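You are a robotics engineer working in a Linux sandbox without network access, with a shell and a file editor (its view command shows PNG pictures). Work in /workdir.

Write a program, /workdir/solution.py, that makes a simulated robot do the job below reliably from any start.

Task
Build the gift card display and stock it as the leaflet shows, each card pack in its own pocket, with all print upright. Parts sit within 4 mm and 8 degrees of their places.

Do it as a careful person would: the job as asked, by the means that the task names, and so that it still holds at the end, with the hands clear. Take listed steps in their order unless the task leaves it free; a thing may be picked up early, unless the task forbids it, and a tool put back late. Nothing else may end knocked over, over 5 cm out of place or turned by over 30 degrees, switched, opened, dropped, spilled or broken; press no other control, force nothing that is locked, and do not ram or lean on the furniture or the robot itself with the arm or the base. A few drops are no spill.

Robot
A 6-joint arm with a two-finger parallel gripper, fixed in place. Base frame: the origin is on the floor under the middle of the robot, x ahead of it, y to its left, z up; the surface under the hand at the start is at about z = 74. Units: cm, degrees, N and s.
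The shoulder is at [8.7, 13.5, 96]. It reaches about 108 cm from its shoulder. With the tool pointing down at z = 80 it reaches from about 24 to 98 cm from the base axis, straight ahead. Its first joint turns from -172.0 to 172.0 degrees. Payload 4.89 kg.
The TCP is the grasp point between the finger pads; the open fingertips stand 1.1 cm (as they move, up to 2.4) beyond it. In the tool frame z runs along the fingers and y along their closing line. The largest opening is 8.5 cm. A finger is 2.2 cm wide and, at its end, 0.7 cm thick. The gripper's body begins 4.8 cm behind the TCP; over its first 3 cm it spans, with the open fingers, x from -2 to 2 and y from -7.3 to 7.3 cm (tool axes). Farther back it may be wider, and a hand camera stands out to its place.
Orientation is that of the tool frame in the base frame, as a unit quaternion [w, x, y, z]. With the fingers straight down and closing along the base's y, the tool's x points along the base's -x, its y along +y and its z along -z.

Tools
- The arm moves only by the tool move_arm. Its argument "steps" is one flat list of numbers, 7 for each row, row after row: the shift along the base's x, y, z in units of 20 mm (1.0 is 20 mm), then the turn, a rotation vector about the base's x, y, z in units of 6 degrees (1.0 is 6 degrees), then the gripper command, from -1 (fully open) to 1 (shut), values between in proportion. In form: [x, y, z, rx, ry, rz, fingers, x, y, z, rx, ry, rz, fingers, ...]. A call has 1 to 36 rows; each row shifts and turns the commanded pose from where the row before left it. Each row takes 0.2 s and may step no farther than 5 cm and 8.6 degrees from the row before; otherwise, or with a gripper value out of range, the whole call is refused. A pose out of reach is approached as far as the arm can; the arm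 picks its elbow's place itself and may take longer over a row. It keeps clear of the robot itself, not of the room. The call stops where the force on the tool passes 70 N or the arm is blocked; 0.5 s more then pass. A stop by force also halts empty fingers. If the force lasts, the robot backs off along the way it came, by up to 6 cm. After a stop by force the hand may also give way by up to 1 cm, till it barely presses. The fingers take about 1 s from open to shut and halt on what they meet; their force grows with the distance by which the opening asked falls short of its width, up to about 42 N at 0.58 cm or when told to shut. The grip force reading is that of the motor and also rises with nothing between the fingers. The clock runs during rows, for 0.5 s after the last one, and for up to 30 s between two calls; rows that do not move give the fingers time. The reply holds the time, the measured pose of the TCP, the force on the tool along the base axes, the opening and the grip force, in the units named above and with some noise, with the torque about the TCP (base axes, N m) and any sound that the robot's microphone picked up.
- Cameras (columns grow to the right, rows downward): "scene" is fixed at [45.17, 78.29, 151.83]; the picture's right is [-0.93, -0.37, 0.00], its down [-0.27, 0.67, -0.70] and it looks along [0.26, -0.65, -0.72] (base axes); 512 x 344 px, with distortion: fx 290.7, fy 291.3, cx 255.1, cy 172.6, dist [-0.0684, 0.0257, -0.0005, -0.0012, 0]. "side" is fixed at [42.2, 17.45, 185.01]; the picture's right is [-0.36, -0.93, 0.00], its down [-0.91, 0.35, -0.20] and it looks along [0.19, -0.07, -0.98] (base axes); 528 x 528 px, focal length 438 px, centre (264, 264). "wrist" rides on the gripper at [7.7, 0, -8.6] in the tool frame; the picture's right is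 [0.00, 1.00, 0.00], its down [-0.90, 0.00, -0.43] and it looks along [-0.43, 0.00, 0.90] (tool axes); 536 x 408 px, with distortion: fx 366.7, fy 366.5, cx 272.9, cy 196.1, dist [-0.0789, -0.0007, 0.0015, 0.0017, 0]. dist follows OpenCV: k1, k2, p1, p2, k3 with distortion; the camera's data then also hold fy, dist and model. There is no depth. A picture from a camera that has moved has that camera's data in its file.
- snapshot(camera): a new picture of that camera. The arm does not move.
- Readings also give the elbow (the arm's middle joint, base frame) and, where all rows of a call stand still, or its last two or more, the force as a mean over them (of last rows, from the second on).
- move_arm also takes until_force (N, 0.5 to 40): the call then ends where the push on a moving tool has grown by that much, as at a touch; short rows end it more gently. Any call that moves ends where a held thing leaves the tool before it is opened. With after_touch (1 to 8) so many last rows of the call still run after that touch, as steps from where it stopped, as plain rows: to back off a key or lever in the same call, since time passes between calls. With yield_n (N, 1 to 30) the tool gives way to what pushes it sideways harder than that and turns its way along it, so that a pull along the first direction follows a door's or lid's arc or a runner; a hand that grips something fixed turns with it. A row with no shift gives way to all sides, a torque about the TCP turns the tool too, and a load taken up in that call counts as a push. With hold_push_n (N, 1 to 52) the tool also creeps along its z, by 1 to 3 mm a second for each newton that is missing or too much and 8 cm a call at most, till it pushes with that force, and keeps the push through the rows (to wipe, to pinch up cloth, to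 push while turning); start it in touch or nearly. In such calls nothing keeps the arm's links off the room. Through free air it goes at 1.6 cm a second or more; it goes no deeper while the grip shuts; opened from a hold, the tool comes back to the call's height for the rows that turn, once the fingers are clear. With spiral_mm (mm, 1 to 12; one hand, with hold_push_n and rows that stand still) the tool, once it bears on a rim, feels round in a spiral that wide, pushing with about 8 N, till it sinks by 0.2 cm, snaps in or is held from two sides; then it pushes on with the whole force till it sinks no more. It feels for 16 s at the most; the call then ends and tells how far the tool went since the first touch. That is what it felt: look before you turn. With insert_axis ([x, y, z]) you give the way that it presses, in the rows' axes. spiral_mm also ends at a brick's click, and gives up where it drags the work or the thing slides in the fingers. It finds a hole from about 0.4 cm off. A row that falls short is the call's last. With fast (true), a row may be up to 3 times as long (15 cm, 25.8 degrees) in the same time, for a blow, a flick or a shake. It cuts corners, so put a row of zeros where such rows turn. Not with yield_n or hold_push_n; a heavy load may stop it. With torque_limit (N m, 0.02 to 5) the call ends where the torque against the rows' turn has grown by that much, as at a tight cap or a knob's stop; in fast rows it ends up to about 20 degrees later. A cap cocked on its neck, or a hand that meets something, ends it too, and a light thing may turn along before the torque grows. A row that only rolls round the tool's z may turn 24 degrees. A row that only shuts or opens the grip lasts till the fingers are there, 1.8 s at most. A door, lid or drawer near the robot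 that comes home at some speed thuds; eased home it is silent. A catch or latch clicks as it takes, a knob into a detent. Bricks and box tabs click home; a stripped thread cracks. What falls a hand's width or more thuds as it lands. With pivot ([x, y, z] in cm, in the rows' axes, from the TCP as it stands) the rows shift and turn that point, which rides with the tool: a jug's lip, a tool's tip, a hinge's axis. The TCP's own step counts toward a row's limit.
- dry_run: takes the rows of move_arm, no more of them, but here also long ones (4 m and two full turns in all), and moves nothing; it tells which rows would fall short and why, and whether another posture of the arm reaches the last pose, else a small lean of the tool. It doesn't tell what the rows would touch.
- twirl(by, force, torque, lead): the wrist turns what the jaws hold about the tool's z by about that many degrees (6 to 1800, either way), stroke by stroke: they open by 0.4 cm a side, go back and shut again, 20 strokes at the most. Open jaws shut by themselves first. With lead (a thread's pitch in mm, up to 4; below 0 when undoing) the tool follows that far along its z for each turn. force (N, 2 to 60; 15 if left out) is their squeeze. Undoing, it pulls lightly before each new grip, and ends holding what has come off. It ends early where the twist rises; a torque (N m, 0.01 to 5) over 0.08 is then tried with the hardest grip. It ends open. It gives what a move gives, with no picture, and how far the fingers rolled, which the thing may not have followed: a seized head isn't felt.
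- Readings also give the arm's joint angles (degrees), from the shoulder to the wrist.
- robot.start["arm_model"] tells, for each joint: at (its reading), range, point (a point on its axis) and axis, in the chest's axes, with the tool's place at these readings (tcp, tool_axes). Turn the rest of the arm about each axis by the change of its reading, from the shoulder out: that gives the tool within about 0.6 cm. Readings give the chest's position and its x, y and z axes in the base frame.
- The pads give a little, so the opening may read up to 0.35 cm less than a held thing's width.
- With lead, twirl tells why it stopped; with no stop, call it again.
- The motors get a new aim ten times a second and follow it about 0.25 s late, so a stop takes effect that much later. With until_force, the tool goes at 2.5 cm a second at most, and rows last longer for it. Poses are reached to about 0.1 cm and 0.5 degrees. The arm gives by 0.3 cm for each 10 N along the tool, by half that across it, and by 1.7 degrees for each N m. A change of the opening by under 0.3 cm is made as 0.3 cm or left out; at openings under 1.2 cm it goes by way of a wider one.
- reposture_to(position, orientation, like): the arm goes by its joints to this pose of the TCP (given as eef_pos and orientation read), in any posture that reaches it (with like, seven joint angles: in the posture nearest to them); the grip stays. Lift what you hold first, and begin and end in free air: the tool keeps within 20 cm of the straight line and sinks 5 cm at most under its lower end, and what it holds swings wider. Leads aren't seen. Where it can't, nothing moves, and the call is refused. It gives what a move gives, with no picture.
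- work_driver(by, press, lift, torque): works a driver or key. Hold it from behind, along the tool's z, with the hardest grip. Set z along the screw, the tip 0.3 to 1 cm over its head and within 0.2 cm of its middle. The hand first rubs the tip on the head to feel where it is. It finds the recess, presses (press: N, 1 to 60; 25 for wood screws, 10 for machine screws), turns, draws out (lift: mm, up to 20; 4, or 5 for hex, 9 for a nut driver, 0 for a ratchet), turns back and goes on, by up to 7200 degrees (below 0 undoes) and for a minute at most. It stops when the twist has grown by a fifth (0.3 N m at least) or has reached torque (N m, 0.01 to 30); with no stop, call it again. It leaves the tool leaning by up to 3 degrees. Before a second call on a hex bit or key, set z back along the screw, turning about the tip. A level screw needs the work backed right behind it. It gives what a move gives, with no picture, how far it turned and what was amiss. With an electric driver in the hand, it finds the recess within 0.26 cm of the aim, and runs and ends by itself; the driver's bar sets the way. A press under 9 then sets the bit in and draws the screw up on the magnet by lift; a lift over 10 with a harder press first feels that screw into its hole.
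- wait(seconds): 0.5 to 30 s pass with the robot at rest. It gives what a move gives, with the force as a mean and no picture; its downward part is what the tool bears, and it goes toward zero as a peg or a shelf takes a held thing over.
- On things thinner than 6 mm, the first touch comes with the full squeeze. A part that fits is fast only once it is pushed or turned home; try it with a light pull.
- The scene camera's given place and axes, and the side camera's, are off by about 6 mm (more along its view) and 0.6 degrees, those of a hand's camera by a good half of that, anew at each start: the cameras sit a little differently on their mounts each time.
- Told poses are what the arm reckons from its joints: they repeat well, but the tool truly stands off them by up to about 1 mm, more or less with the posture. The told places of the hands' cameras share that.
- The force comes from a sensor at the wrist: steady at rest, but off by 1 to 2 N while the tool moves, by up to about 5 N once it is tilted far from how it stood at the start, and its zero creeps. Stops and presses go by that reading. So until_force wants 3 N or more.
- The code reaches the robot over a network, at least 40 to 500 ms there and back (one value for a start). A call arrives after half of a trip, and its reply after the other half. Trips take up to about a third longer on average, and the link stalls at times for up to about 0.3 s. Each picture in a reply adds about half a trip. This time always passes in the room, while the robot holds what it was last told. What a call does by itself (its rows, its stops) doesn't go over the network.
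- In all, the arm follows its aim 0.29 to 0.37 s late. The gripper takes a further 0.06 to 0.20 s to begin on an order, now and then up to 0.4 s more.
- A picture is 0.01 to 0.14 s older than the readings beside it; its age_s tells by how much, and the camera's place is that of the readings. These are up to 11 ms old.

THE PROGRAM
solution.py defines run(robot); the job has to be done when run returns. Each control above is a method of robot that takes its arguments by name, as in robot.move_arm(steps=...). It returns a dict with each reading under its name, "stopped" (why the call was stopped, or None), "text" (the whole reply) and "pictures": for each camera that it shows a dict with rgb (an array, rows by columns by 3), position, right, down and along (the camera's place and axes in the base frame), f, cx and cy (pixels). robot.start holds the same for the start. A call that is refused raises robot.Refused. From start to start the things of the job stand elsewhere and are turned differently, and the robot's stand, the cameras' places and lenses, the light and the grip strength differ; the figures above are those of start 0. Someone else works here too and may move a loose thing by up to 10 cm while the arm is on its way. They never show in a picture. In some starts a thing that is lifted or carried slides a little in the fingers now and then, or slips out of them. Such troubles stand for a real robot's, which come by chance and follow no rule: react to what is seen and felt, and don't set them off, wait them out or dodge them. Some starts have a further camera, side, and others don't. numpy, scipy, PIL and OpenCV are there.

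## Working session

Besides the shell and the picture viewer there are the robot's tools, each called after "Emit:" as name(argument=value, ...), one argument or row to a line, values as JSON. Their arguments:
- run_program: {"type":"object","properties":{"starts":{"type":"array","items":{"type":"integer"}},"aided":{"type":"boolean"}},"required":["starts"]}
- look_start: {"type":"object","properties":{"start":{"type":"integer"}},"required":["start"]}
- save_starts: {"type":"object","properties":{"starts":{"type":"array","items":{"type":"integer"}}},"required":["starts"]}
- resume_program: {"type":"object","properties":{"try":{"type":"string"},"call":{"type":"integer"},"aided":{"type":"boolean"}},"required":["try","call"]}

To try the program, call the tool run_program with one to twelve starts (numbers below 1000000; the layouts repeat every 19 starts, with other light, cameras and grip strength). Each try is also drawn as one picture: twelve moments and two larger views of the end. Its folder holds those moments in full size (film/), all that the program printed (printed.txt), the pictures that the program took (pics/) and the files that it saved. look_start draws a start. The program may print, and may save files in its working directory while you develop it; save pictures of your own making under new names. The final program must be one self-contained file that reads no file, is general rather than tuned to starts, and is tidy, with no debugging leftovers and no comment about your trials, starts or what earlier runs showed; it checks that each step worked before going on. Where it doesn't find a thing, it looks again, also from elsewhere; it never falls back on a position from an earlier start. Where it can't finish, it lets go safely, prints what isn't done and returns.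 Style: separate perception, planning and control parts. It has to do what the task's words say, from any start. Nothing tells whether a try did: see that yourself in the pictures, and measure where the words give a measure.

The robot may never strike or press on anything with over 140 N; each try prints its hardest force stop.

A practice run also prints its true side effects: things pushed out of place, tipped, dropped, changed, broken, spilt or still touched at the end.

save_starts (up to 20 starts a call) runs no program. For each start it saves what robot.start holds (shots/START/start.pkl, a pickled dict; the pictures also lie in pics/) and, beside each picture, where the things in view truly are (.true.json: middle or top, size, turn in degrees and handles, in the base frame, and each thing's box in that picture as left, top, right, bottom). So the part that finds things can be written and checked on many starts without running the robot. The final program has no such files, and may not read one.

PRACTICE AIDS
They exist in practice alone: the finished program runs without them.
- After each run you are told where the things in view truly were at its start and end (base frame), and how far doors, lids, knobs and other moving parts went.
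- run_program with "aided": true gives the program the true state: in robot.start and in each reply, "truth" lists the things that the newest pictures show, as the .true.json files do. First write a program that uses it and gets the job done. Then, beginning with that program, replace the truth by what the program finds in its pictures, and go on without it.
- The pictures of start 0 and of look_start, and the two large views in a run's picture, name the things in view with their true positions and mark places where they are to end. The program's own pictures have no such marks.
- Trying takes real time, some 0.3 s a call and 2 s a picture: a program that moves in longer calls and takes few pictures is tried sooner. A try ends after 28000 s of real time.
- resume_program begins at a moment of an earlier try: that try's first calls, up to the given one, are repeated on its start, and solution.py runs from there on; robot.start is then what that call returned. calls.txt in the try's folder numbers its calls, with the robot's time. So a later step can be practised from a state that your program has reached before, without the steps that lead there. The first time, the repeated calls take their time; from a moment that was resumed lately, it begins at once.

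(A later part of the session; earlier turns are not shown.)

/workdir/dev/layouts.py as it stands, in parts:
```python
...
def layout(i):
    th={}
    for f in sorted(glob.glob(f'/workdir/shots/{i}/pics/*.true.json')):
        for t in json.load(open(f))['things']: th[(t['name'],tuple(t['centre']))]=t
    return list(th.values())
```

```bash
cd /workdir && cat dev/src/40_edges.py
```

```text
# ======================================================================================
# Perception: pictures, and fitting shapes to their edges
# ======================================================================================

@dataclass(eq=False)
class Thing:
    name: str
    shape: Shape
    colour: str
    pose: np.ndarray = None
    seated: bool = False

    @property
    def middle(self):
        return carried(self.pose, self.shape.middle)


class WristCamera:
    """Holds how the camera truly sits, as against its told place."""

    def __init__(self):
        self.error = np.eye(4)
        self.calibrated = False


class Picture:
    def __init__(self, data, camera, opening):
        self.camera, self.opening = camera, round(float(opening), 1)
        self.rgb = np.asarray(data['rgb'], np.float32)
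        self.height, self.width = self.rgb.shape[:2]
        axes = np.array([data['right'], data['down'], data['along']], float).T
        self.told = frame(data['position'], Rotation.from_matrix(axes).as_rotvec(degrees=True))
        self.focal = np.array([data['f'], data.get('fy', data['f'])])
        self.centre = np.array([data['cx'], data['cy']])
        self.distortion = data.get('dist', np.zeros(5))
        smooth = cv2.GaussianBlur(self.rgb, (0, 0), 0.6)
        self.slopes = [cv2.Scharr(smooth, cv2.CV_32F, *order, scale=1 / 32) for order in ((1, 0), (0, 1))]
        self.grain = float(np.median(np.linalg.norm(self.slopes[0], axis=2))) + 0.3
        self.cache = {}

    @property
    def pose(self):
        return self.told @ self.camera.error

    @property
    def tool(self):
        return self.told @ inverse(CAMERA_MOUNT)

    def project(self, points):
        """Pixels of points in the base frame; those out of the lens's field land far outside."""
        local = carried(inverse(self.pose), points)
        x, y = (local[..., i] / np.maximum(local[..., 2], 1e-3) for i in (0, 1))
        square = np.minimum(x * x + y * y, 1.6)
        k1, k2, p1, p2, k3 = self.distortion
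        gain = 1 + square * (k1 + square * (k2 + square * k3))
        near = square < 1.6
        column = x * gain + near * (2 * p1 * x * y + p2 * (square + 2 * x * x))
        row = y * gain + near * (p1 * (square + 2 * y * y) + 2 * p2 * x * y)
        return np.clip(np.stack([column, row], -1) * self.focal + self.centre, -9999, 9999)

    def free(self):
        """1 where the hand doesn't cover the picture."""
        key = ('free', self.camera.calibrated)
        if key not in self.cache:
            mask = np.ones((self.height, self.width), np.float32)
            spheres = hand_spheres(self.opening)
            centres = carried(self.tool, spheres[:, :3])
            depths = carried(inverse(self.pose), centres)[:, 2]
            slack = 0.1 if self.camera.calibrated else 0.5
            for pixel, depth, sphere in zip(self.project(centres), depths, spheres):
                if sphere[3] < 1 and depth > 4:
                    radius = self.focal[0] * (1.15 * sphere[3] + slack) / depth
                    cv2.circle(mask, tuple(int(v) for v in pixel), int(radius), 0, -1)
            self.cache[key] = mask
        return self.cache[key]

    def shows(self, pixels, border=4):
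        inside = (pixels > border).all(-1) & (pixels < (self.width - border, self.height - border)).all(-1)
        return inside & (sampled(self.free(), pixels) > 0.9)


def sampled(image, pixels):
    """The image's values at an array of pixels, 0 outside."""
    pixels = np.asarray(pixels, np.float32)
    rows = pixels.reshape(len(pixels), int(np.prod(pixels.shape[1:-1])), 2)
    if not len(rows):
        return np.zeros(pixels.shape[:-1] + image.shape[2:], np.float32)
    return cv2.remap(image, rows, None, cv2.INTER_LINEAR).reshape(pixels.shape[:-1] + image.shape[2:])


def hidden(eye, points, things):
    """Which of the points one of the things hides from the eye."""
    covered = np.zeros(len(points), bool)
    for thing in things:
        back = inverse(thing.pose)
        origin = carried(back, eye)
        rays = carried(back, points) - origin
        rays[np.abs(rays) < 1e-9] = 1e-9
        for low, high in thing.shape.boxes:
            first, second = (low + 0.012 - origin) / rays, (high - 0.012 - origin) / rays
            entry, leave = np.minimum(first, second).max(1), np.maximum(first, second).min(1)
            covered |= (entry < leave) & (entry < 1) & (leave > 0)
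    return covered


class EdgeSight:
    """The edge points of a thing that one picture should show, and the contrast across each."""

    STEP = 0.5

    def __init__(self, picture, thing, others, reach):
        shape, pose = thing.shape, thing.pose
        points = carried(pose, shape.points)
        pixels = picture.project(points)
        tangents = picture.project(points + 0.02 * shape.directions @ pose[:3, :3].T) - pixels
        local = carried(inverse(picture.pose), points)
        scale = picture.focal[0] / np.maximum(local[:, 2], 1e-3)
        keep = picture.shows(pixels) & (np.linalg.norm(tangents, axis=1) > 0.02 * 0.15 * scale)
        keep[keep] = ~hidden(picture.pose[:3, 3], points[keep], [thing, *others])
        points, local, pixels, tangents = points[keep], local[keep], pixels[keep], unit(tangents[keep])
        normals = tangents @ np.array([[0, 1], [-1, 0]])
        pull = np.stack([((picture.project(points + 0.01 * axis) - pixels) * normals).sum(1) / 0.01
                         for axis in np.eye(3)], 1)
        in_thing, in_camera = pull @ pose[:3, :3], pull @ picture.pose[:3, :3]
        self.by_pose = np.hstack([in_thing, np.radians(np.cross(shape.points[keep], in_thing))])
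        self.by_camera = -np.hstack([in_camera, np.radians(np.cross(local, in_camera))])
        self.pixels, self.normals, self.numbers = pixels, normals, shape.edge_numbers[keep]
        self.outer = self._outer(picture, thing, local[:, 2], pull, points)
        self.weights = self._weights(tangents)
        self.across = np.arange(-reach, reach + self.STEP / 2, self.STEP)
        self.contrast = self._contrast(picture, tangents)

    @staticmethod
    def _outer(picture, thing, depths, pull, points):
        """Which points lie on the outline, with the background on one side."""
        eye = picture.pose[:3, 3]
        aside = pull / (pull * pull).sum(1, keepdims=True)
        met = [hidden(eye, eye + 3 * (points + 1.5 * side * aside - eye), [thing]) for side in (-1, 1)]
        return met[0] != met[1]

    def _weights(self, tangents):
        """Points of one edge count as a few; inner edges that crowd another count little."""
        gaps = self.pixels[None] - self.pixels[:, None]
        beside = np.abs((gaps * self.normals[:, None]).sum(2)) < 3
        along = np.abs((gaps * tangents[:, None]).sum(2)) < 14
        rival = (np.abs(tangents @ tangents.T) > 0.95) & (self.numbers[None] != self.numbers[:, None])
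        crowded = (beside & along & rival).any(1) & ~self.outer
        counts = np.bincount(self.numbers, minlength=1)[self.numbers]
        return np.where(crowded, 0.03, 1.0) * np.minimum(1, 2.5 / np.sqrt(counts))

    def _contrast(self, picture, tangents):
        spots = self.pixels[:, None] + self.across[None, :, None] * self.normals[:, None]
        slope_x, slope_y = (sum(sampled(slope, spots + tap * tangents[:, None]) for tap in (-2, -1, 0, 1, 2)) / 5
                            for slope in picture.slopes)
        normal, tangent = (((slope_x * way[:, None, :1] + slope_y * way[:, None, 1:]) ** 2).sum(2)
                           for way in (self.normals, tangents))
        return np.sqrt(np.maximum(normal - tangent, 0)) * picture.shows(spots) / picture.grain

    def nearest_edges(self, reach):
        """For each point, the pixels to the picture's best edge nearby, and that edge's contrast."""
        before, at, after = self.contrast[:, :-2], self.contrast[:, 1:-1], self.contrast[:, 2:]
        places = self.across[1:-1]
        merit = np.where((at > before) & (at >= after), np.sqrt(at), 0) * np.exp(-(places / reach) ** 2)
        rows, best = np.arange(len(at)), merit.argmax(1)
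        before, at, after = before[rows, best], at[rows, best], after[rows, best]
        fraction = 0.5 * (before - after) / np.minimum(before - 2 * at + after, -1e-6)
        return places[best] + self.STEP * np.clip(fraction, -1, 1), np.where(merit[rows, best] > 0, at, 0)


@dataclass
class Fit:
    pose: np.ndarray
    support: float
    evidence: float
    doubt: np.ndarray


def search_edges(sights, axes, spread):
    """The step along the given axes, within the spread, that lays the most points on edges."""
    contrast = np.vstack([sight.contrast for sight in sights]).astype(np.float32)
    weights = np.concatenate([sight.weights for sight in sights])
    used = np.flatnonzero(weights > 0.1)
    used = used[::max(1, len(used) // 300)]
    if len(used) < 6:
        return np.zeros(len(spread))
    strength = contrast[used] / (contrast[used] + 4)
    moves = (np.vstack([sight.by_pose for sight in sights])[used] @ axes / EdgeSight.STEP).astype(np.float32)
    weights, width = weights[used] / weights[used].sum(), strength.shape[1]
    random = np.random.default_rng(0)
    trials = random.uniform(-1, 1, (3000, len(spread))) * random.uniform(0.3, 1, (3000, 1)) * spread
    trials[0] = 0
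    for blur, kept, scatter in ((2.0, 30, 0.12), (1.2, 12, 0.05), (0.7, 5, 0.02), (0.4, 1, 0)):
        soft = cv2.GaussianBlur(cv2.dilate(strength, np.ones((1, 2 * round(blur) + 1))), (0, 1), 2 * blur)
        columns = np.clip(np.rint(trials.astype(np.float32) @ moves.T).astype(int) + width // 2, 0, width - 1)
        scores = soft[np.arange(len(used)), columns] @ weights - 0.015 * ((trials / spread) ** 2).sum(1)
        best = trials[np.argsort(-scores)[:kept]]
        around = np.repeat(best, 1200 // kept, 0)
        trials = np.vstack([best, around + scatter * spread * random.normal(size=around.shape)])
    return best[0]


def edge_equations(sights, reach):
    """Pixel misses of all edge points, and how far each is to be trusted."""
    misses, contrast = (np.concatenate(parts) for parts in zip(*(s.nearest_edges(reach) for s in sights)))
    weights = np.concatenate([sight.weights for sight in sights])
    clear = contrast ** 2 / (contrast ** 2 + 16)
    return misses, weights * clear / (1 + (2.5 * misses / reach) ** 2) ** 2 / 0.5 ** 2, weights, contrast


def fit_thing(pictures, thing, pose, axes, spread, others=()):
    """Fits the thing to the pictures, from a pose that is good to the spread along the axes.

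    The axes are columns of six numbers each, a shift and a turn in the thing's own frame.
    """
    trial = Thing(thing.name, thing.shape, thing.colour, pose)
    spread = np.asarray(spread, float)
    others = [other for other in others if other is not thing]
    total = np.zeros(len(spread))
    glimpses = [EdgeSight(picture, trial, others, 1) for picture in pictures]
    pictures = [picture for picture, sight in zip(pictures, glimpses) if len(sight.pixels) > 5]
    if not pictures:
        return Fit(pose, 0, 0, spread)
    moves = np.vstack([sight.by_pose for sight in glimpses]) @ axes * spread
    reach = int(np.clip(np.percentile(np.linalg.norm(moves, axis=1), 90), 3, 70)) + 3
    for share in (1, 0.3) if reach > 16 else (1,):
        sights = [EdgeSight(picture, trial, others, int(share * reach)) for picture in pictures]
        step = search_edges(sights, axes, share * spread)
        total, trial.pose = total + step, nudged(trial.pose, axes @ step)
    for reach in (3.0, 2.0, 1.5, 1.5):
        sights = [EdgeSight(picture, trial, others, 4) for picture in pictures]
        misses, trust, weights, contrast = edge_equations(sights, reach)
        slopes = np.vstack([sight.by_pose for sight in sights]) @ axes
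        knowledge = slopes.T @ (slopes * trust[:, None]) + np.diag(4 / spread ** 2)
        step = np.linalg.solve(knowledge, slopes.T @ (trust * misses) - 4 * total / spread ** 2)
        total, trial.pose = total + step, nudged(trial.pose, axes @ step)
    matched = weights @ ((np.abs(misses) < 1.0) & (contrast > 2.5))
    return Fit(trial.pose, matched / (weights.sum() + 2), matched, np.sqrt(np.diag(np.linalg.inv(knowledge))))


def table_axes(pose):
    """The ways in which a thing at this pose can slide and turn on the table."""
    axes = np.zeros((6, 3))
    axes[:3, :2], axes[3:, 2] = pose[:2, :3].T, pose[2, :3]
    return axes


ALL_AXES = np.eye(6)


def calibrate(camera, pictures, base, others):
    """Finds how the camera sits and where the base stands from views all round it."""
    spread = np.array([0.5] * 3 + [0.5] * 3 + [1.0, 1.0, 0.3, 0.03, 0.03, 2.0])
    rough = [fit_thing([picture], base, base.pose, ALL_AXES, (1.5, 1.5, 1.2, 1, 1, 3), others) for picture in pictures]
    views = [(picture, fit.pose) for picture, fit in zip(pictures, rough) if fit.support > 0.45]
    if len(views) < 4:
        return False
    others = [other for other in others if other is not base]
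    total = np.zeros(12)
    for reach in (None, 3.0, 2.0, 1.5, 1.5):
        if reach is None:
            sights = [EdgeSight(picture, Thing('', BASE, '', pose), others, 1) for picture, pose in views]
            misses = np.concatenate([-sight.by_pose @ offset(pose, base.pose) for sight, (_, pose) in zip(sights, views)])
            trust = np.concatenate([sight.weights for sight in sights])
        else:
            sights = [EdgeSight(picture, base, others, 4) for picture, _ in views]
            misses, trust, weights, contrast = edge_equations(sights, reach)
        slopes = np.vstack([np.hstack([sight.by_camera, sight.by_pose]) for sight in sights])
        knowledge = slopes.T @ (slopes * trust[:, None]) + np.diag(1 / spread ** 2)
        step = np.linalg.solve(knowledge, slopes.T @ (trust * misses) - total / spread ** 2)
        total += step
        camera.error, base.pose = nudged(camera.error, step[:6]), nudged(base.pose, step[6:])
    camera.calibrated = weights @ ((np.abs(misses) < 1.0) & (contrast > 2.5)) > 0.5 * weights.sum()
    return camera.calibrated
```

```bash
cd /workdir && cat dev/src/60_kinematics.py dev/src/80_control.py dev/lib.py dev/t2.py dev/layouts.py
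```

```text
# ======================================================================================
# Planning: reach, clearance and routes
# ======================================================================================

class Kinematics:
    """The arm's joints for a tool pose, in the elbow-up posture that it starts in."""

    LEAST_BEND = 13.0

    def __init__(self, start):
        model = start['arm_model']
        joints = [i for i, axis in enumerate(model['axis']) if np.linalg.norm(axis) > 0.5]
        points = np.array(model['point'], float)[joints] + start['chest position']
        across = np.array(model['axis'][joints[1]], float)
        tcp, along = np.array(model['tcp']) + start['chest position'], np.array(model['tool_axes'][2])
        self.hand = (tcp - points[4]) @ along
        wrist = tcp - self.hand * along
        self.origin = np.array([points[0, 0], points[0, 1], points[1, 2]])
        self.aside = (wrist - self.origin) @ across
        self.upper, self.fore, self.link = (np.linalg.norm(np.cross(end - start, across)) for start, end in
                                            ((points[1], points[2]), (points[2], points[3]), (points[3], wrist)))
        self.limits = np.array(model['range'], float)[joints] + (5, -5)
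        self.limits[2, 0] = self.LEAST_BEND

    def posture(self, tool):
        """Joint angles and spheres that fill the links, or None where the pose is out of reach."""
        along = tool[:3, 2]
        wrist = tool[:3, 3] - self.hand * along - self.origin
        radius = np.hypot(wrist[0], wrist[1])
        if radius < self.aside + 8:
            return None
        heading = np.arctan2(wrist[1], wrist[0]) - np.arcsin(self.aside / radius)
        ahead = np.array([np.cos(heading), np.sin(heading), 0])
        across = np.array([-ahead[1], ahead[0], 0])
        forward, rise = along @ ahead, along[2]
        link = unit(forward * UP - rise * ahead)
        fore_end = wrist - self.link * link - self.aside * across
        cosine = (fore_end @ fore_end - self.upper ** 2 - self.fore ** 2) / (2 * self.upper * self.fore)
        if abs(cosine) > 1 or abs(along @ across) > 0.96:
            return None
        bend = np.arccos(cosine)
        lean = np.arctan2(fore_end @ ahead, fore_end[2]) - np.arctan2(self.fore * np.sin(bend),
                                                                      self.upper + self.fore * cosine)
        angles = np.degrees([heading, lean, bend, lean + bend + np.pi / 2 - np.arctan2(link @ ahead, link[2]),
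                             np.arccos(along @ across), np.arctan2(tool[:3, 1] @ link, -tool[:3, 0] @ link)])
        if (angles < self.limits[:, 0]).any() or (angles > self.limits[:, 1]).any():
            return None
        elbow = self.upper * (np.sin(lean) * ahead + np.cos(lean) * UP)
        side = self.aside * across
        centres = np.vstack([np.linspace(elbow / 2, elbow, 5) + side, np.linspace(elbow, fore_end, 9),
                             np.linspace(fore_end + side / 2, fore_end + side, 2), [wrist - 5 * link, wrist]])
        return angles, np.hstack([centres + self.origin, np.full((len(centres), 1), 6.2)])

    def reaches(self, *tools):
        return all(self.posture(tool) is not None for tool in tools)

    def attitude(self, tool):
        """The tool's tilt from straight down, and its spin counted as the wrist would wind it."""
        axis = np.cross(-UP, tool[:3, 2])
        tilt = unit(axis) * angle_between(-UP, tool[:3, 2])
        level = frame(turn=-tilt) @ tool @ POINTING_DOWN
        spin = np.degrees(np.arctan2(level[1, 0], level[0, 0]))
        posture = self.posture(tool)
        unwound = posture[0][0] - posture[0][5] if posture else np.degrees(np.arctan2(tool[1, 3], tool[0, 3]))
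        return np.append(tilt, unwound + wrapped(spin - unwound))

    def between(self, start, end, shares):
        """Poses along the straight way from one pose to another."""
        first, last = self.attitude(start), self.attitude(end)
        poses = []
        for share in shares:
            attitude = first + share * (last - first)
            place = start[:3, 3] + share * (end[:3, 3] - start[:3, 3])
            poses.append(frame(place, attitude[:3]) @ frame(turn=attitude[3] * UP) @ POINTING_DOWN)
        return poses

    def span(self, start, end, shift, turn):
        """How many steps of this shift and turn lie between two poses."""
        change = self.attitude(end) - self.attitude(start)
        return max(np.linalg.norm(end[:3, 3] - start[:3, 3]) / shift,
                   (np.linalg.norm(change[:3]) + abs(change[3])) / turn)


def placed(pose, spheres):
    return np.hstack([carried(pose, spheres[:, :3]), spheres[:, 3:]])


def skin_spheres(shape, pose):
    return np.hstack([carried(pose, shape.skin), np.zeros((len(shape.skin), 1))])


def clearance(spheres, things, enough=6.0):
    """The least distance from the spheres to the things, capped at what is enough."""
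    least = enough
    for thing in things:
        shape = thing.shape
        local = carried(inverse(thing.pose), spheres[:, :3])
        rough = np.linalg.norm(np.maximum(np.abs(local - shape.middle) - shape.size / 2, 0), axis=1)
        near = rough - spheres[:, 3] < least
        if near.any():
            points = local[near, None]
            beyond = np.maximum(shape.boxes[:, 0] - points, points - shape.boxes[:, 1])
            gaps = np.linalg.norm(np.maximum(beyond, 0), axis=2) + np.minimum(beyond.max(2), 0)
            least = min(least, (gaps.min(1) - spheres[near, 3]).min())
    return least


def lowest(spheres):
    return (spheres[:, 2] - spheres[:, 3]).min()


class Router:
    """Finds ways for the hand, and what it holds, that keep clear of the known things."""

    HEADROOM = 7.0

    def __init__(self, kinematics):
        self.kinematics = kinematics

    def room(self, tools, body, things, headroom=0.0):
        """The least clearance of arm and body over these poses; far below zero if out of reach."""
        postures = [self.kinematics.posture(tool) for tool in tools]
        if any(posture is None for posture in postures):
            return -99.0
        if len(tools) > 1 and np.abs(np.diff([angles for angles, _ in postures], axis=0)).max() > 60:
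            return -99.0
        spheres = np.vstack([placed(tool, body) for tool in tools] + [links for _, links in postures])
        return min(clearance(spheres, things), lowest(spheres) - TABLE_HEIGHT - headroom)

    def room_along(self, start, end, body, things, headroom=0.0):
        count = int(self.kinematics.span(start, end, 1.5, 7.0)) + 2
        return self.room(self.kinematics.between(start, end, np.linspace(0, 1, count)), body, things, headroom)

    def raised(self, tool, body, level, pull):
        """The pose that has the body's lowest point at the level, drawn toward the robot if need be."""
        high = shifted(tool, UP * max(0.0, level - lowest(placed(tool, body))))
        inward = unit((self.kinematics.origin - tool[:3, 3]) * (1, 1, 0))
        for distance in np.arange(pull, pull + 30, 1.5):
            if self.kinematics.reaches(shifted(high, distance * inward)):
                return shifted(high, distance * inward)
        return None

    def route(self, start, goal, body, things):
        """Waypoints up from the start, across and down to the goal, or None."""
        if not self.kinematics.reaches(goal):
            return None
        needs = [min(1.0, self.room([tool], body, things) - 0.1) for tool in (start, goal)]
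        if self.kinematics.span(start, goal, 6, 25) < 1 and self.room_along(start, goal, body, things) > min(needs):
            return [goal]
        for margin in (2.5, 1.2):
            for pull in (0, 8, 16):
                for level in TABLE_HEIGHT + self.HEADROOM + np.array([0.1, 3, 6, 9, 12, 15, 19, 24]):
                    first, last = (self.raised(tool, body, level, pull) for tool in (start, goal))
                    if first is None or last is None:
                        continue
                    legs = [(first, last, margin, self.HEADROOM - margin - 1), (last, goal, needs[1], 0),
                            (start, first, needs[0], 0)]
                    if all(self.room_along(a, b, body, things, headroom) > need for a, b, need, headroom in legs):
                        return [first, last, goal]
        return None


def viewpoint(target, distance, heading, slant):
    """The tool pose whose camera sees the target along the heading, at a slant from straight down."""
    tool = frame(turn=heading * UP) @ frame(turn=(0, 25.5 - slant, 0)) @ POINTING_DOWN
    camera = tool @ CAMERA_MOUNT
    return shifted(tool, np.asarray(target) - distance * camera[:3, 2] - camera[:3, 3])


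# ======================================================================================
# Control
# ======================================================================================

class Trouble(Exception):
    """A step didn't go as planned."""


class Arm:
    """Moves the tool through poses, works the fingers and takes pictures."""

    MOST_ROWS = 36

    def __init__(self, robot, kinematics, camera):
        self.robot, self.kinematics, self.camera = robot, kinematics, camera
        self.reading = robot.start
        self.asked = FULL_OPENING

    @property
    def tool(self):
        w, x, y, z = self.reading['orientation']
        return frame(self.reading['eef_pos'], Rotation.from_quat([x, y, z, w]).as_rotvec(degrees=True))

    @property
    def opening(self):
        return float(self.reading['width'])

    def run(self, poses, **options):
        """Goes through the poses, a row for each; returns why it stopped, if it did."""
        fingers = float(np.clip(1 - 2 * self.asked / FULL_OPENING, -1, 1))
        for first in range(0, len(poses), self.MOST_ROWS):
            rows, before = [], self.tool
            for pose in poses[first:first + self.MOST_ROWS]:
                shift, turn = pose[:3, 3] - before[:3, 3], turn_of(pose @ inverse(before))
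                excess = max(1.0, np.linalg.norm(shift) / 4.9, np.linalg.norm(turn) / 8.5)
                rows += [*(shift / excess / 2), *(turn / excess / 6), fingers]
                before = shifted(frame(turn=turn / excess) @ before, 0)
                before[:3, 3] = pose[:3, 3] - shift + shift / excess
            self.reading = self.robot.move_arm(steps=[float(value) for value in rows], **options)
            if self.reading['stopped']:
                return self.reading['stopped']
        return None

    def eased(self, start, end, shift, turn):
        """Poses from start to end that speed up and slow down gently."""
        span = self.kinematics.span(start, end, shift, turn)
        if span < 0.005:
            return []
        count = int(np.ceil(span + 2)) if span > 0.5 else 2
        speeds = np.minimum(np.minimum(np.arange(count), np.arange(count)[::-1]) + 1, 3.0)
        return self.kinematics.between(start, end, np.cumsum(speeds) / speeds.sum())

    def follow(self, waypoints, shift=4.0, turn=8.0, settle=0, **options):
        poses, start = [], self.tool
        for waypoint in waypoints:
            leg = self.eased(start, waypoint, shift, turn)
            if poses and len(poses) + len(leg) + settle > self.MOST_ROWS:
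                stopped, poses = self.run(poses, **options), []
                if stopped:
                    return stopped
            poses, start = poses + leg, waypoint
        return self.run(poses + [start] * settle or [start], **options)

    def grip(self, opening):
        self.asked = opening
        return self.run([self.tool] * 3)

    def picture(self):
        return Picture(self.robot.snapshot(camera='wrist')['pictures']['wrist'], self.camera, self.opening)


import glob,sys,types,pickle,numpy as np,cv2
src=''.join(open(f).read() for f in sorted(glob.glob('/workdir/dev/src/*.py')))
open('/workdir/dev/sol.py','w').write(src)
from sol import *
import sol
np.set_printoptions(precision=3,suppress=True,linewidth=170)
def from_truth(t):
    return frame((t['centre'][0],t['centre'][1],t['foot_top_z'][0]),(0,0,t['yaw']))
def draw(pic,things,others=(),sc=2,flip=True):
    im=np.clip(pic.rgb[...,::-1]*(0.6+0.4*pic.free()[...,None])+60*(1-pic.free()[...,None]),0,255).astype(np.uint8)
    im=cv2.resize(im,None,fx=sc,fy=sc,interpolation=cv2.INTER_CUBIC)
    for th in things:
        s=EdgeSight(pic,th,[o for o in others if o is not th],4)
        if not len(s.pixels): continue
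        m,c=s.nearest_edges(1.5)
        for p,mm,cc,w in zip(s.pixels,m,c,s.weights):
            col=(0,255,0) if abs(mm)<1 and cc>2.5 else (0,0,255)
            if w<0.1: col=(255,128,0)
            cv2.circle(im,tuple(int(round(v)) for v in ((p+0.5)*sc-0.5)*8),10,col,-1,cv2.LINE_AA,3)
    return np.ascontiguousarray(im[::-1,::-1]) if flip else im
def tile(ims,n=2,path='/workdir/view/a.png'):
    ims=list(ims)
    while len(ims)%n: ims.append(ims[0]*0)
    cv2.imwrite(path,np.vstack([np.hstack(ims[i:i+n]) for i in range(0,len(ims),n)]))
from lib import *
d=pickle.load(open('/workdir/shots/0/start.pkl','rb'))
K=Kinematics(d); print(vars(K))
S=pickle.load(open('/workdir/runs/004_start0/ex2.pkl','rb'))
for s in S[:30:3]:
    w,x,y,z=s[4]; T=frame(s[3],Rotation.from_quat([x,y,z,w]).as_rotvec(degrees=True)); p=K.posture(T)
    print(s[0],p and p[0],s[6], K.attitude(T), np.abs(K.between(T,T,[0])[0]-T).max())
cam=WristCamera(); cam.calibrated=True
V=[((52,-44),58,-35,18),((56,-8),58,0,18),((54,30),58,30,18),((84,34),52,60,16),((88,2),52,-60,16),((82,-36),52,-85,18),((62,-38),52,100,22),((62,22),52,-110,22)]
X=np.stack(np.meshgrid(np.arange(20,115),np.arange(75,-80,-1),indexing='ij'),-1)[::-1]; X=np.concatenate([X,np.full(X.shape[:2]+(1,),78)],-1).astype(float)
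cov=np.zeros(X.shape[:2])
for t,dist,h,sl in V:
    T=viewpoint((*t,76),dist,h,sl); p=K.posture(T); print(T[:3,3],p and p[0])
    C=T@CAMERA_MOUNT; data=dict(d['pictures']['wrist']); data.update(position=C[:3,3],right=C[:3,0],down=C[:3,1],along=C[:3,2])
    pic=Picture(data,cam,8.5); cov+=pic.shows(pic.project(X))
im=cv2.applyColorMap((cov*40).astype(np.uint8),cv2.COLORMAP_JET); im=cv2.resize(im,None,fx=7,fy=7,interpolation=0)
from layouts import layout
for i in range(19):
    for t in layout(i): cv2.circle(im,(int((75-t['centre'][1])*7),int((114-t['centre'][0])*7)),3,(0,0,0),-1)
cv2.imwrite('/workdir/view/a.png',im)
import pickle,json,glob,numpy as np
def layout(i):
    th={}
    for f in sorted(glob.glob(f'/workdir/shots/{i}/pics/*.true.json')):
        for t in json.load(open(f))['things']: th[(t['name'],tuple(t['centre']))]=t
    return list(th.values())
```

```bash
cd /workdir && cat dev/t1.py solution.py; ls runs/004_start0 start0/pics; python3 -c "
import sys; sys.path.insert(0,'dev')
from layouts import layout
for t in layout(0): print(t)
"
```

```text
from lib import *
import time
S={s[0]:s for s in pickle.load(open('/workdir/runs/004_start0/ex2.pkl','rb'))}
cam=WristCamera()
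P={n:Picture(s[1],cam,s[5]) for n,s in S.items() if s[1]['rgb'].shape[0]==408}
print(CAMERA_MOUNT)
base=Thing('base',BASE,'blue',frame((73,7.5,74),(0,0,-89)))
t=time.time()
print(calibrate(cam,[P[n] for n in ['base0','base120','base-120','baselow','basefar']],base,[]),time.time()-t)
print(offset(np.eye(4),cam.error),np.load('/workdir/dev/c0.npy'),offset(np.eye(4),base.pose))
for n in P:
    if n.startswith(('base','corner')):
        f=fit_thing([P[n]],base,base.pose,table_axes(base.pose),(.3,.3,.5)); print(n,offset(base.pose,f.pose),f.support,f.doubt)
s1=Thing('s',SIDE,'y',frame((82.2,-21.1,74.5),(0,0,-90)));s2=Thing('s',SIDE,'y',frame((87.2,-21.1,74.5),(0,0,-90)))
rack=Thing('r',SIDE_RACK,'',frame((84.7,-21.1,74),(0,0,-90)))
h=Thing('h',HEADER,'',frame((90.1,38.4,74.5),(0,0,-90))@frame(turn=(-2,0,0)));st=Thing('st',STRIP,'',frame((86,38.3,74.5),(0,0,-90)))
r2=Thing('r',SIGN_RACK,'',frame((88.1,38.4,74),(0,0,-90)))
pk=Thing('p',PACK,'',frame((54,-14.4,74),(0,0,-13)))
sh=Thing('sh',SHELF,'',frame((55.4,36.4,74),(0,0,-89)))
for th,names,oth in [(s1,['side0','side1','side3','sidetop','sidetop90','sideend'],[s2,rack]),(h,['signtop','signend','signend2'],[st,r2]),(st,['signtop','signend','signend2'],[h,r2]),(pk,['packA','packB'],[]),(sh,['shelfA','shelfB','shelfC'],[])]:
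    t=time.time()
    f=fit_thing([P[n] for n in names],th,th.pose,ALL_AXES,(.5,.5,.3,2,.5,2),oth); print(th.name,offset(th.pose,f.pose),f.support,f.doubt,time.time()-t); th.pose=f.pose
    for n in names:
        g=fit_thing([P[n]],th,nudged(f.pose,[.5,-.6,0,0,0,3]),table_axes(f.pose),(1,1,5),oth); print('   ',n,offset(f.pose,g.pose),round(g.support,2),g.doubt)
al=[base,s1,s2,rack,h,st,r2,pk,sh]
tile([draw(P[n],[base,s1,s2,h,st,pk,sh],al,1.7) for n in ['base120','sidetop90','signend','packA','shelfA','fing0.7']])
import numpy as np, cv2, pickle, time
from scipy.spatial.transform import Rotation as Rot
def rot_of(r):
    w,x,y,z=r['orientation']; return Rot.from_quat([x,y,z,w])
DOWN=Rot.from_quat([0,1,0,0])
class Arm:
    def __init__(s,robot):
        s.robot=robot; s.r=robot.start; s.p=np.array(s.r['eef_pos'],float); s.R=rot_of(s.r); s.g=-1.0
    def go(s,p,R=None,g=None,step=4.0,turn=8.0,pad=0,**kw):
        R=s.R if R is None else R
        if g is not None: s.g=g
        p=np.array(p,float); d=p-s.p; rv=(R*s.R.inv()).as_rotvec(degrees=True)
        n=int(max(1,np.ceil(np.linalg.norm(d)/step),np.ceil(np.linalg.norm(rv)/turn)))
        rows=[list(d/n/2)+list(rv/n/6)+[s.g]]*n+[[0]*6+[s.g]]*pad
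        for i in range(0,len(rows),36):
            t=time.time()
            s.r=s.robot.move_arm(steps=[float(v) for r in rows[i:i+36] for v in r],**kw)
            print('move',np.round(p,2),'->',s.r['eef_pos'],s.r['orientation'],s.r['stopped'],s.r['ft_force'],s.r['width'],list(s.r.get('pictures',{})),s.r['joint angles'],round(time.time()-t,1))
            if s.r['stopped']: break
        s.p=p; s.R=R
        if s.r['stopped']: s.p=np.array(s.r['eef_pos'],float); s.R=rot_of(s.r)
        return s.r
def tool(yaw=0,pitch=0):
    return Rot.from_euler('z',yaw,degrees=True)*Rot.from_euler('y',-pitch,degrees=True)*DOWN
CAMP=np.array([7.7,0,-8.6]); CAMA=np.array([-0.4305,0,0.9026])
def view(target,dist,yaw,elev):
    """elev: angle of the line of sight from straight down"""
    R=tool(yaw,elev-25.5)
    return np.array(target)-R.apply(CAMA)*dist-R.apply(CAMP),R
def run(robot):
    a=Arm(robot)
    shots=[]
    def snap(name,cam='wrist'):
        a.go(a.p,pad=2)
        r=robot.snapshot(camera=cam)
        shots.append((name,r['pictures'][cam],r.get('truth'),a.r['eef_pos'],a.r['orientation'],a.r['width'],a.r['joint angles']))
    a.go([60,5,108])
    B=[72.5,7,76.6]
    for yaw in [0,60,120,170]:
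        a.go(*view(B,32,yaw,15)); snap(f'base{yaw}')
    a.go(*view(B,32,60,15))
    for yaw in [-60,-120]:
        a.go(*view(B,32,yaw,15)); snap(f'base{yaw}')
    a.go(*view(B,50,0,25)); snap('basefar')
    a.go(*view(B,32,0,50)); snap('baselow')
    a.go(*view([64.5,16,76.6],16.5,0,15)); snap('cornerL')
    a.go(*view([64.5,-2,76.6],16.5,0,15)); snap('cornerR')
    a.go(*view([80,17,76.6],16.5,0,15)); snap('cornerBL')
    a.go(*view([80,-3,76.6],16.5,0,15)); snap('cornerBR')
    a.go([70,0,100],tool())
    a.go(*view([82.2,-21.1,83],20,0,80)); snap('side0')
    a.go(*view([82.2,-26,86],16,0,85)); snap('side1')
    a.go(*view([82.2,-21.1,82],23,0,70)); snap('side2')
    a.go(*view([82.2,-17,80],20,0,60)); snap('side3')
    a.go([75,-20,103],tool())
    a.go(*view([84.7,-21.1,84],24,0,10)); snap('sidetop')
    a.go(*view([82.2,-21.1,84],24,-90,25)); snap('sidetop90')
    a.go(*view([82.2,-19,80],24,-80,55)); snap('sideend')
    a.go([75,-10,103],tool())
    a.go([75,30,103],tool())
    a.go(*view([88,38.3,79],26,0,25)); snap('signtop')
    a.go(*view([89,30,78],21,35,55)); snap('signend')
    a.go([75,30,103],tool())
    a.go(*view([89,46,78],21,-35,55)); snap('signend2')
    a.go([75,40,100],tool())
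    a.go(*view([59.9,36,77],15.5,0,15)); snap('shelfA')
    a.go(*view([59.9,49,77],15.5,0,15)); snap('shelfB')
    a.go(*view([59.9,49,76],17,0,65)); snap('shelfC')
    a.go([55,20,100],tool())
    a.go(*view([54,-14.4,77],20,77,50)); snap('packA')
    a.go([55,-14,100],tool())
    a.go(*view([54,-14.4,77],20,-103,50)); snap('packB')
    a.go([55,0,105],tool())
    a.go([52,52,122],tool(-22)); snap('gripF','scene')
    a.go([52,52,122],tool(68)); snap('gripS','scene');snap('open')
    for g in [0,0.3,0.5,0.7,1]:
        a.go(a.p,g=g,pad=4); snap(f'grip{g}','scene'); snap(f'fing{g}')
    pickle.dump(shots,open('ex2.pkl','wb'))
runs/004_start0:
calls.txt
ex2.pkl
film
film.png
pics
printed.txt
solution.py

start0/pics:
000_scene.json
000_scene.png
000_side.json
000_side.png
000_wrist.json
000_wrist.png
{'name': 'stepped side', 'centre': [82.2, -21.1, 81.9], 'size': [15.5, 0.8, 14.9], 'yaw': -90.0, 'tilt': 0, 'foot_top_z': [74.5, 89.4], 'box': [-12, 313, 50, 365]}
{'name': 'stepped side', 'centre': [87.2, -21.1, 81.9], 'size': [15.5, 0.8, 14.9], 'yaw': -90.0, 'tilt': 0, 'foot_top_z': [74.5, 89.4], 'box': [84, 346, 144, 408]}
{'name': 'card shelf', 'centre': [49.7, 15.5, 75.6], 'size': [22.4, 2.6, 3.2], 'yaw': 137.0, 'tilt': 0, 'foot_top_z': [74.0, 77.2], 'box': [309, -28, 513, 146]}
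{'name': 'card shelf', 'centre': [59.9, 42.7, 75.6], 'size': [22.4, 2.6, 3.2], 'yaw': -89.0, 'tilt': 0, 'foot_top_z': [74.0, 77.2], 'box': [548, 138, 563, 171]}
{'name': 'card shelf', 'centre': [72.6, 38.7, 75.6], 'size': [22.4, 2.6, 3.2], 'yaw': 127.0, 'tilt': 0, 'foot_top_z': [74.0, 77.2], 'box': [484, 259, 562, 327]}
{'name': 'green card pack', 'centre': [90.4, -7.6, 76.7], 'size': [8.6, 1.6, 5.4], 'yaw': -47.0, 'tilt': 0, 'foot_top_z': [74.0, 79.4], 'box': [152, 346, 215, 418]}
{'name': 'red card pack', 'centre': [67.6, -25.5, 76.7], 'size': [8.6, 1.6, 5.4], 'yaw': -79.0, 'tilt': 0, 'foot_top_z': [74.0, 79.4], 'box': [-14, 202, 45, 245]}
{'name': 'purple card pack', 'centre': [71.5, -38.2, 76.7], 'size': [8.6, 1.6, 5.4], 'yaw': 85.0, 'tilt': 0, 'foot_top_z': [74.0, 79.4]}
{'name': 'pink card pack', 'centre': [61.3, -27.4, 76.7], 'size': [8.6, 1.6, 5.4], 'yaw': 122.0, 'tilt': 0, 'foot_top_z': [74.0, 79.4], 'box': [-14, 132, 5, 161]}
{'name': 'orange card pack', 'centre': [79.1, -33.1, 76.7], 'size': [8.6, 1.6, 5.4], 'yaw': -162.0, 'tilt': 0, 'foot_top_z': [74.0, 79.4], 'box': [-13, 293, 7, 339]}
{'name': 'blue card pack', 'centre': [54.0, -14.4, 76.7], 'size': [8.6, 1.6, 5.4], 'yaw': -13.0, 'tilt': 0, 'foot_top_z': [74.0, 79.4], 'box': [31, 34, 88, 148]}
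{'name': 'orange strip', 'centre': [86.0, 38.3, 76.8], 'size': [17.0, 0.4, 4.6], 'yaw': -90.0, 'tilt': 0, 'foot_top_z': [74.5, 79.1], 'box': [532, 347, 559, 367]}
{'name': 'header sign', 'centre': [90.3, 38.4, 79.8], 'size': [23.4, 0.4, 10.6], 'yaw': -90.0, 'tilt': 2, 'foot_top_z': [74.5, 85.1]}
{'name': 'display base', 'centre': [72.5, 7.0, 75.3], 'size': [25.0, 19.4, 2.6], 'yaw': -90.0, 'tilt': 0, 'foot_top_z': [74.0, 76.6], 'box': [175, 174, 443, 336]}
{'name': 'side rack', 'centre': [84.7, -21.1, 75.0], 'size': [12.0, 9.0, 2.0], 'yaw': -90.0, 'tilt': 0, 'foot_top_z': [74.0, 76.0], 'box': [19, 302, 130, 355]}
```

View /workdir/start0/pics/000_scene.png

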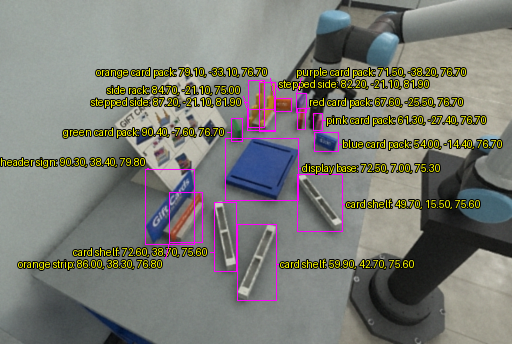

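View /workdir/start0/pics/000_side.png

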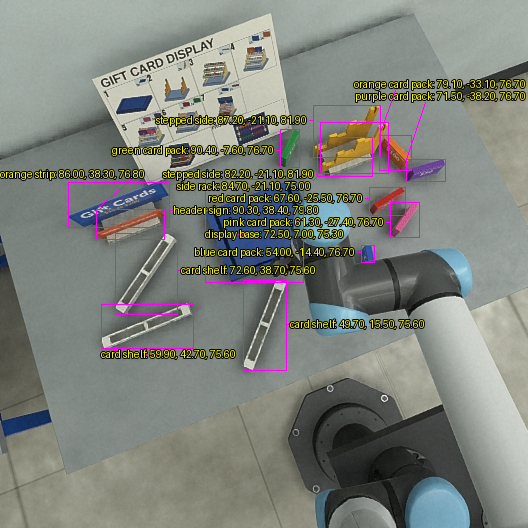

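```bash
cd /workdir && cat dev/show.py && python3 dev/show.py runs/003_start0/ex1.pkl 1.6 leaf leaf1 leaf2 leaf3 leaf4 shelftop && cp view/a.png view/b.png && python3 dev/show.py runs/004_start0/ex2.pkl 1.3 base0 side0 signtop packA shelfA fing0.7
```

```text
import pickle,cv2,sys,numpy as np
f=sys.argv[1]; names=sys.argv[3:]; sc=float(sys.argv[2])
S=pickle.load(open(f,'rb'))
ims=[]
for n in names:
    for s in S:
        if s[0]==n:
            im=cv2.resize(np.ascontiguousarray(s[1]['rgb'][::-1,::-1,::-1]),None,fx=sc,fy=sc,interpolation=cv2.INTER_CUBIC)
            cv2.putText(im,n,(5,20),0,0.7,(0,255,255),2); ims.append(im)
if len(ims)>1:
    if len(ims)%2: ims.append(ims[0]*0)
    M=np.vstack([np.hstack(ims[i:i+2]) for i in range(0,len(ims),2)])
else: M=ims[0]
cv2.imwrite('view/a.png',M)
```

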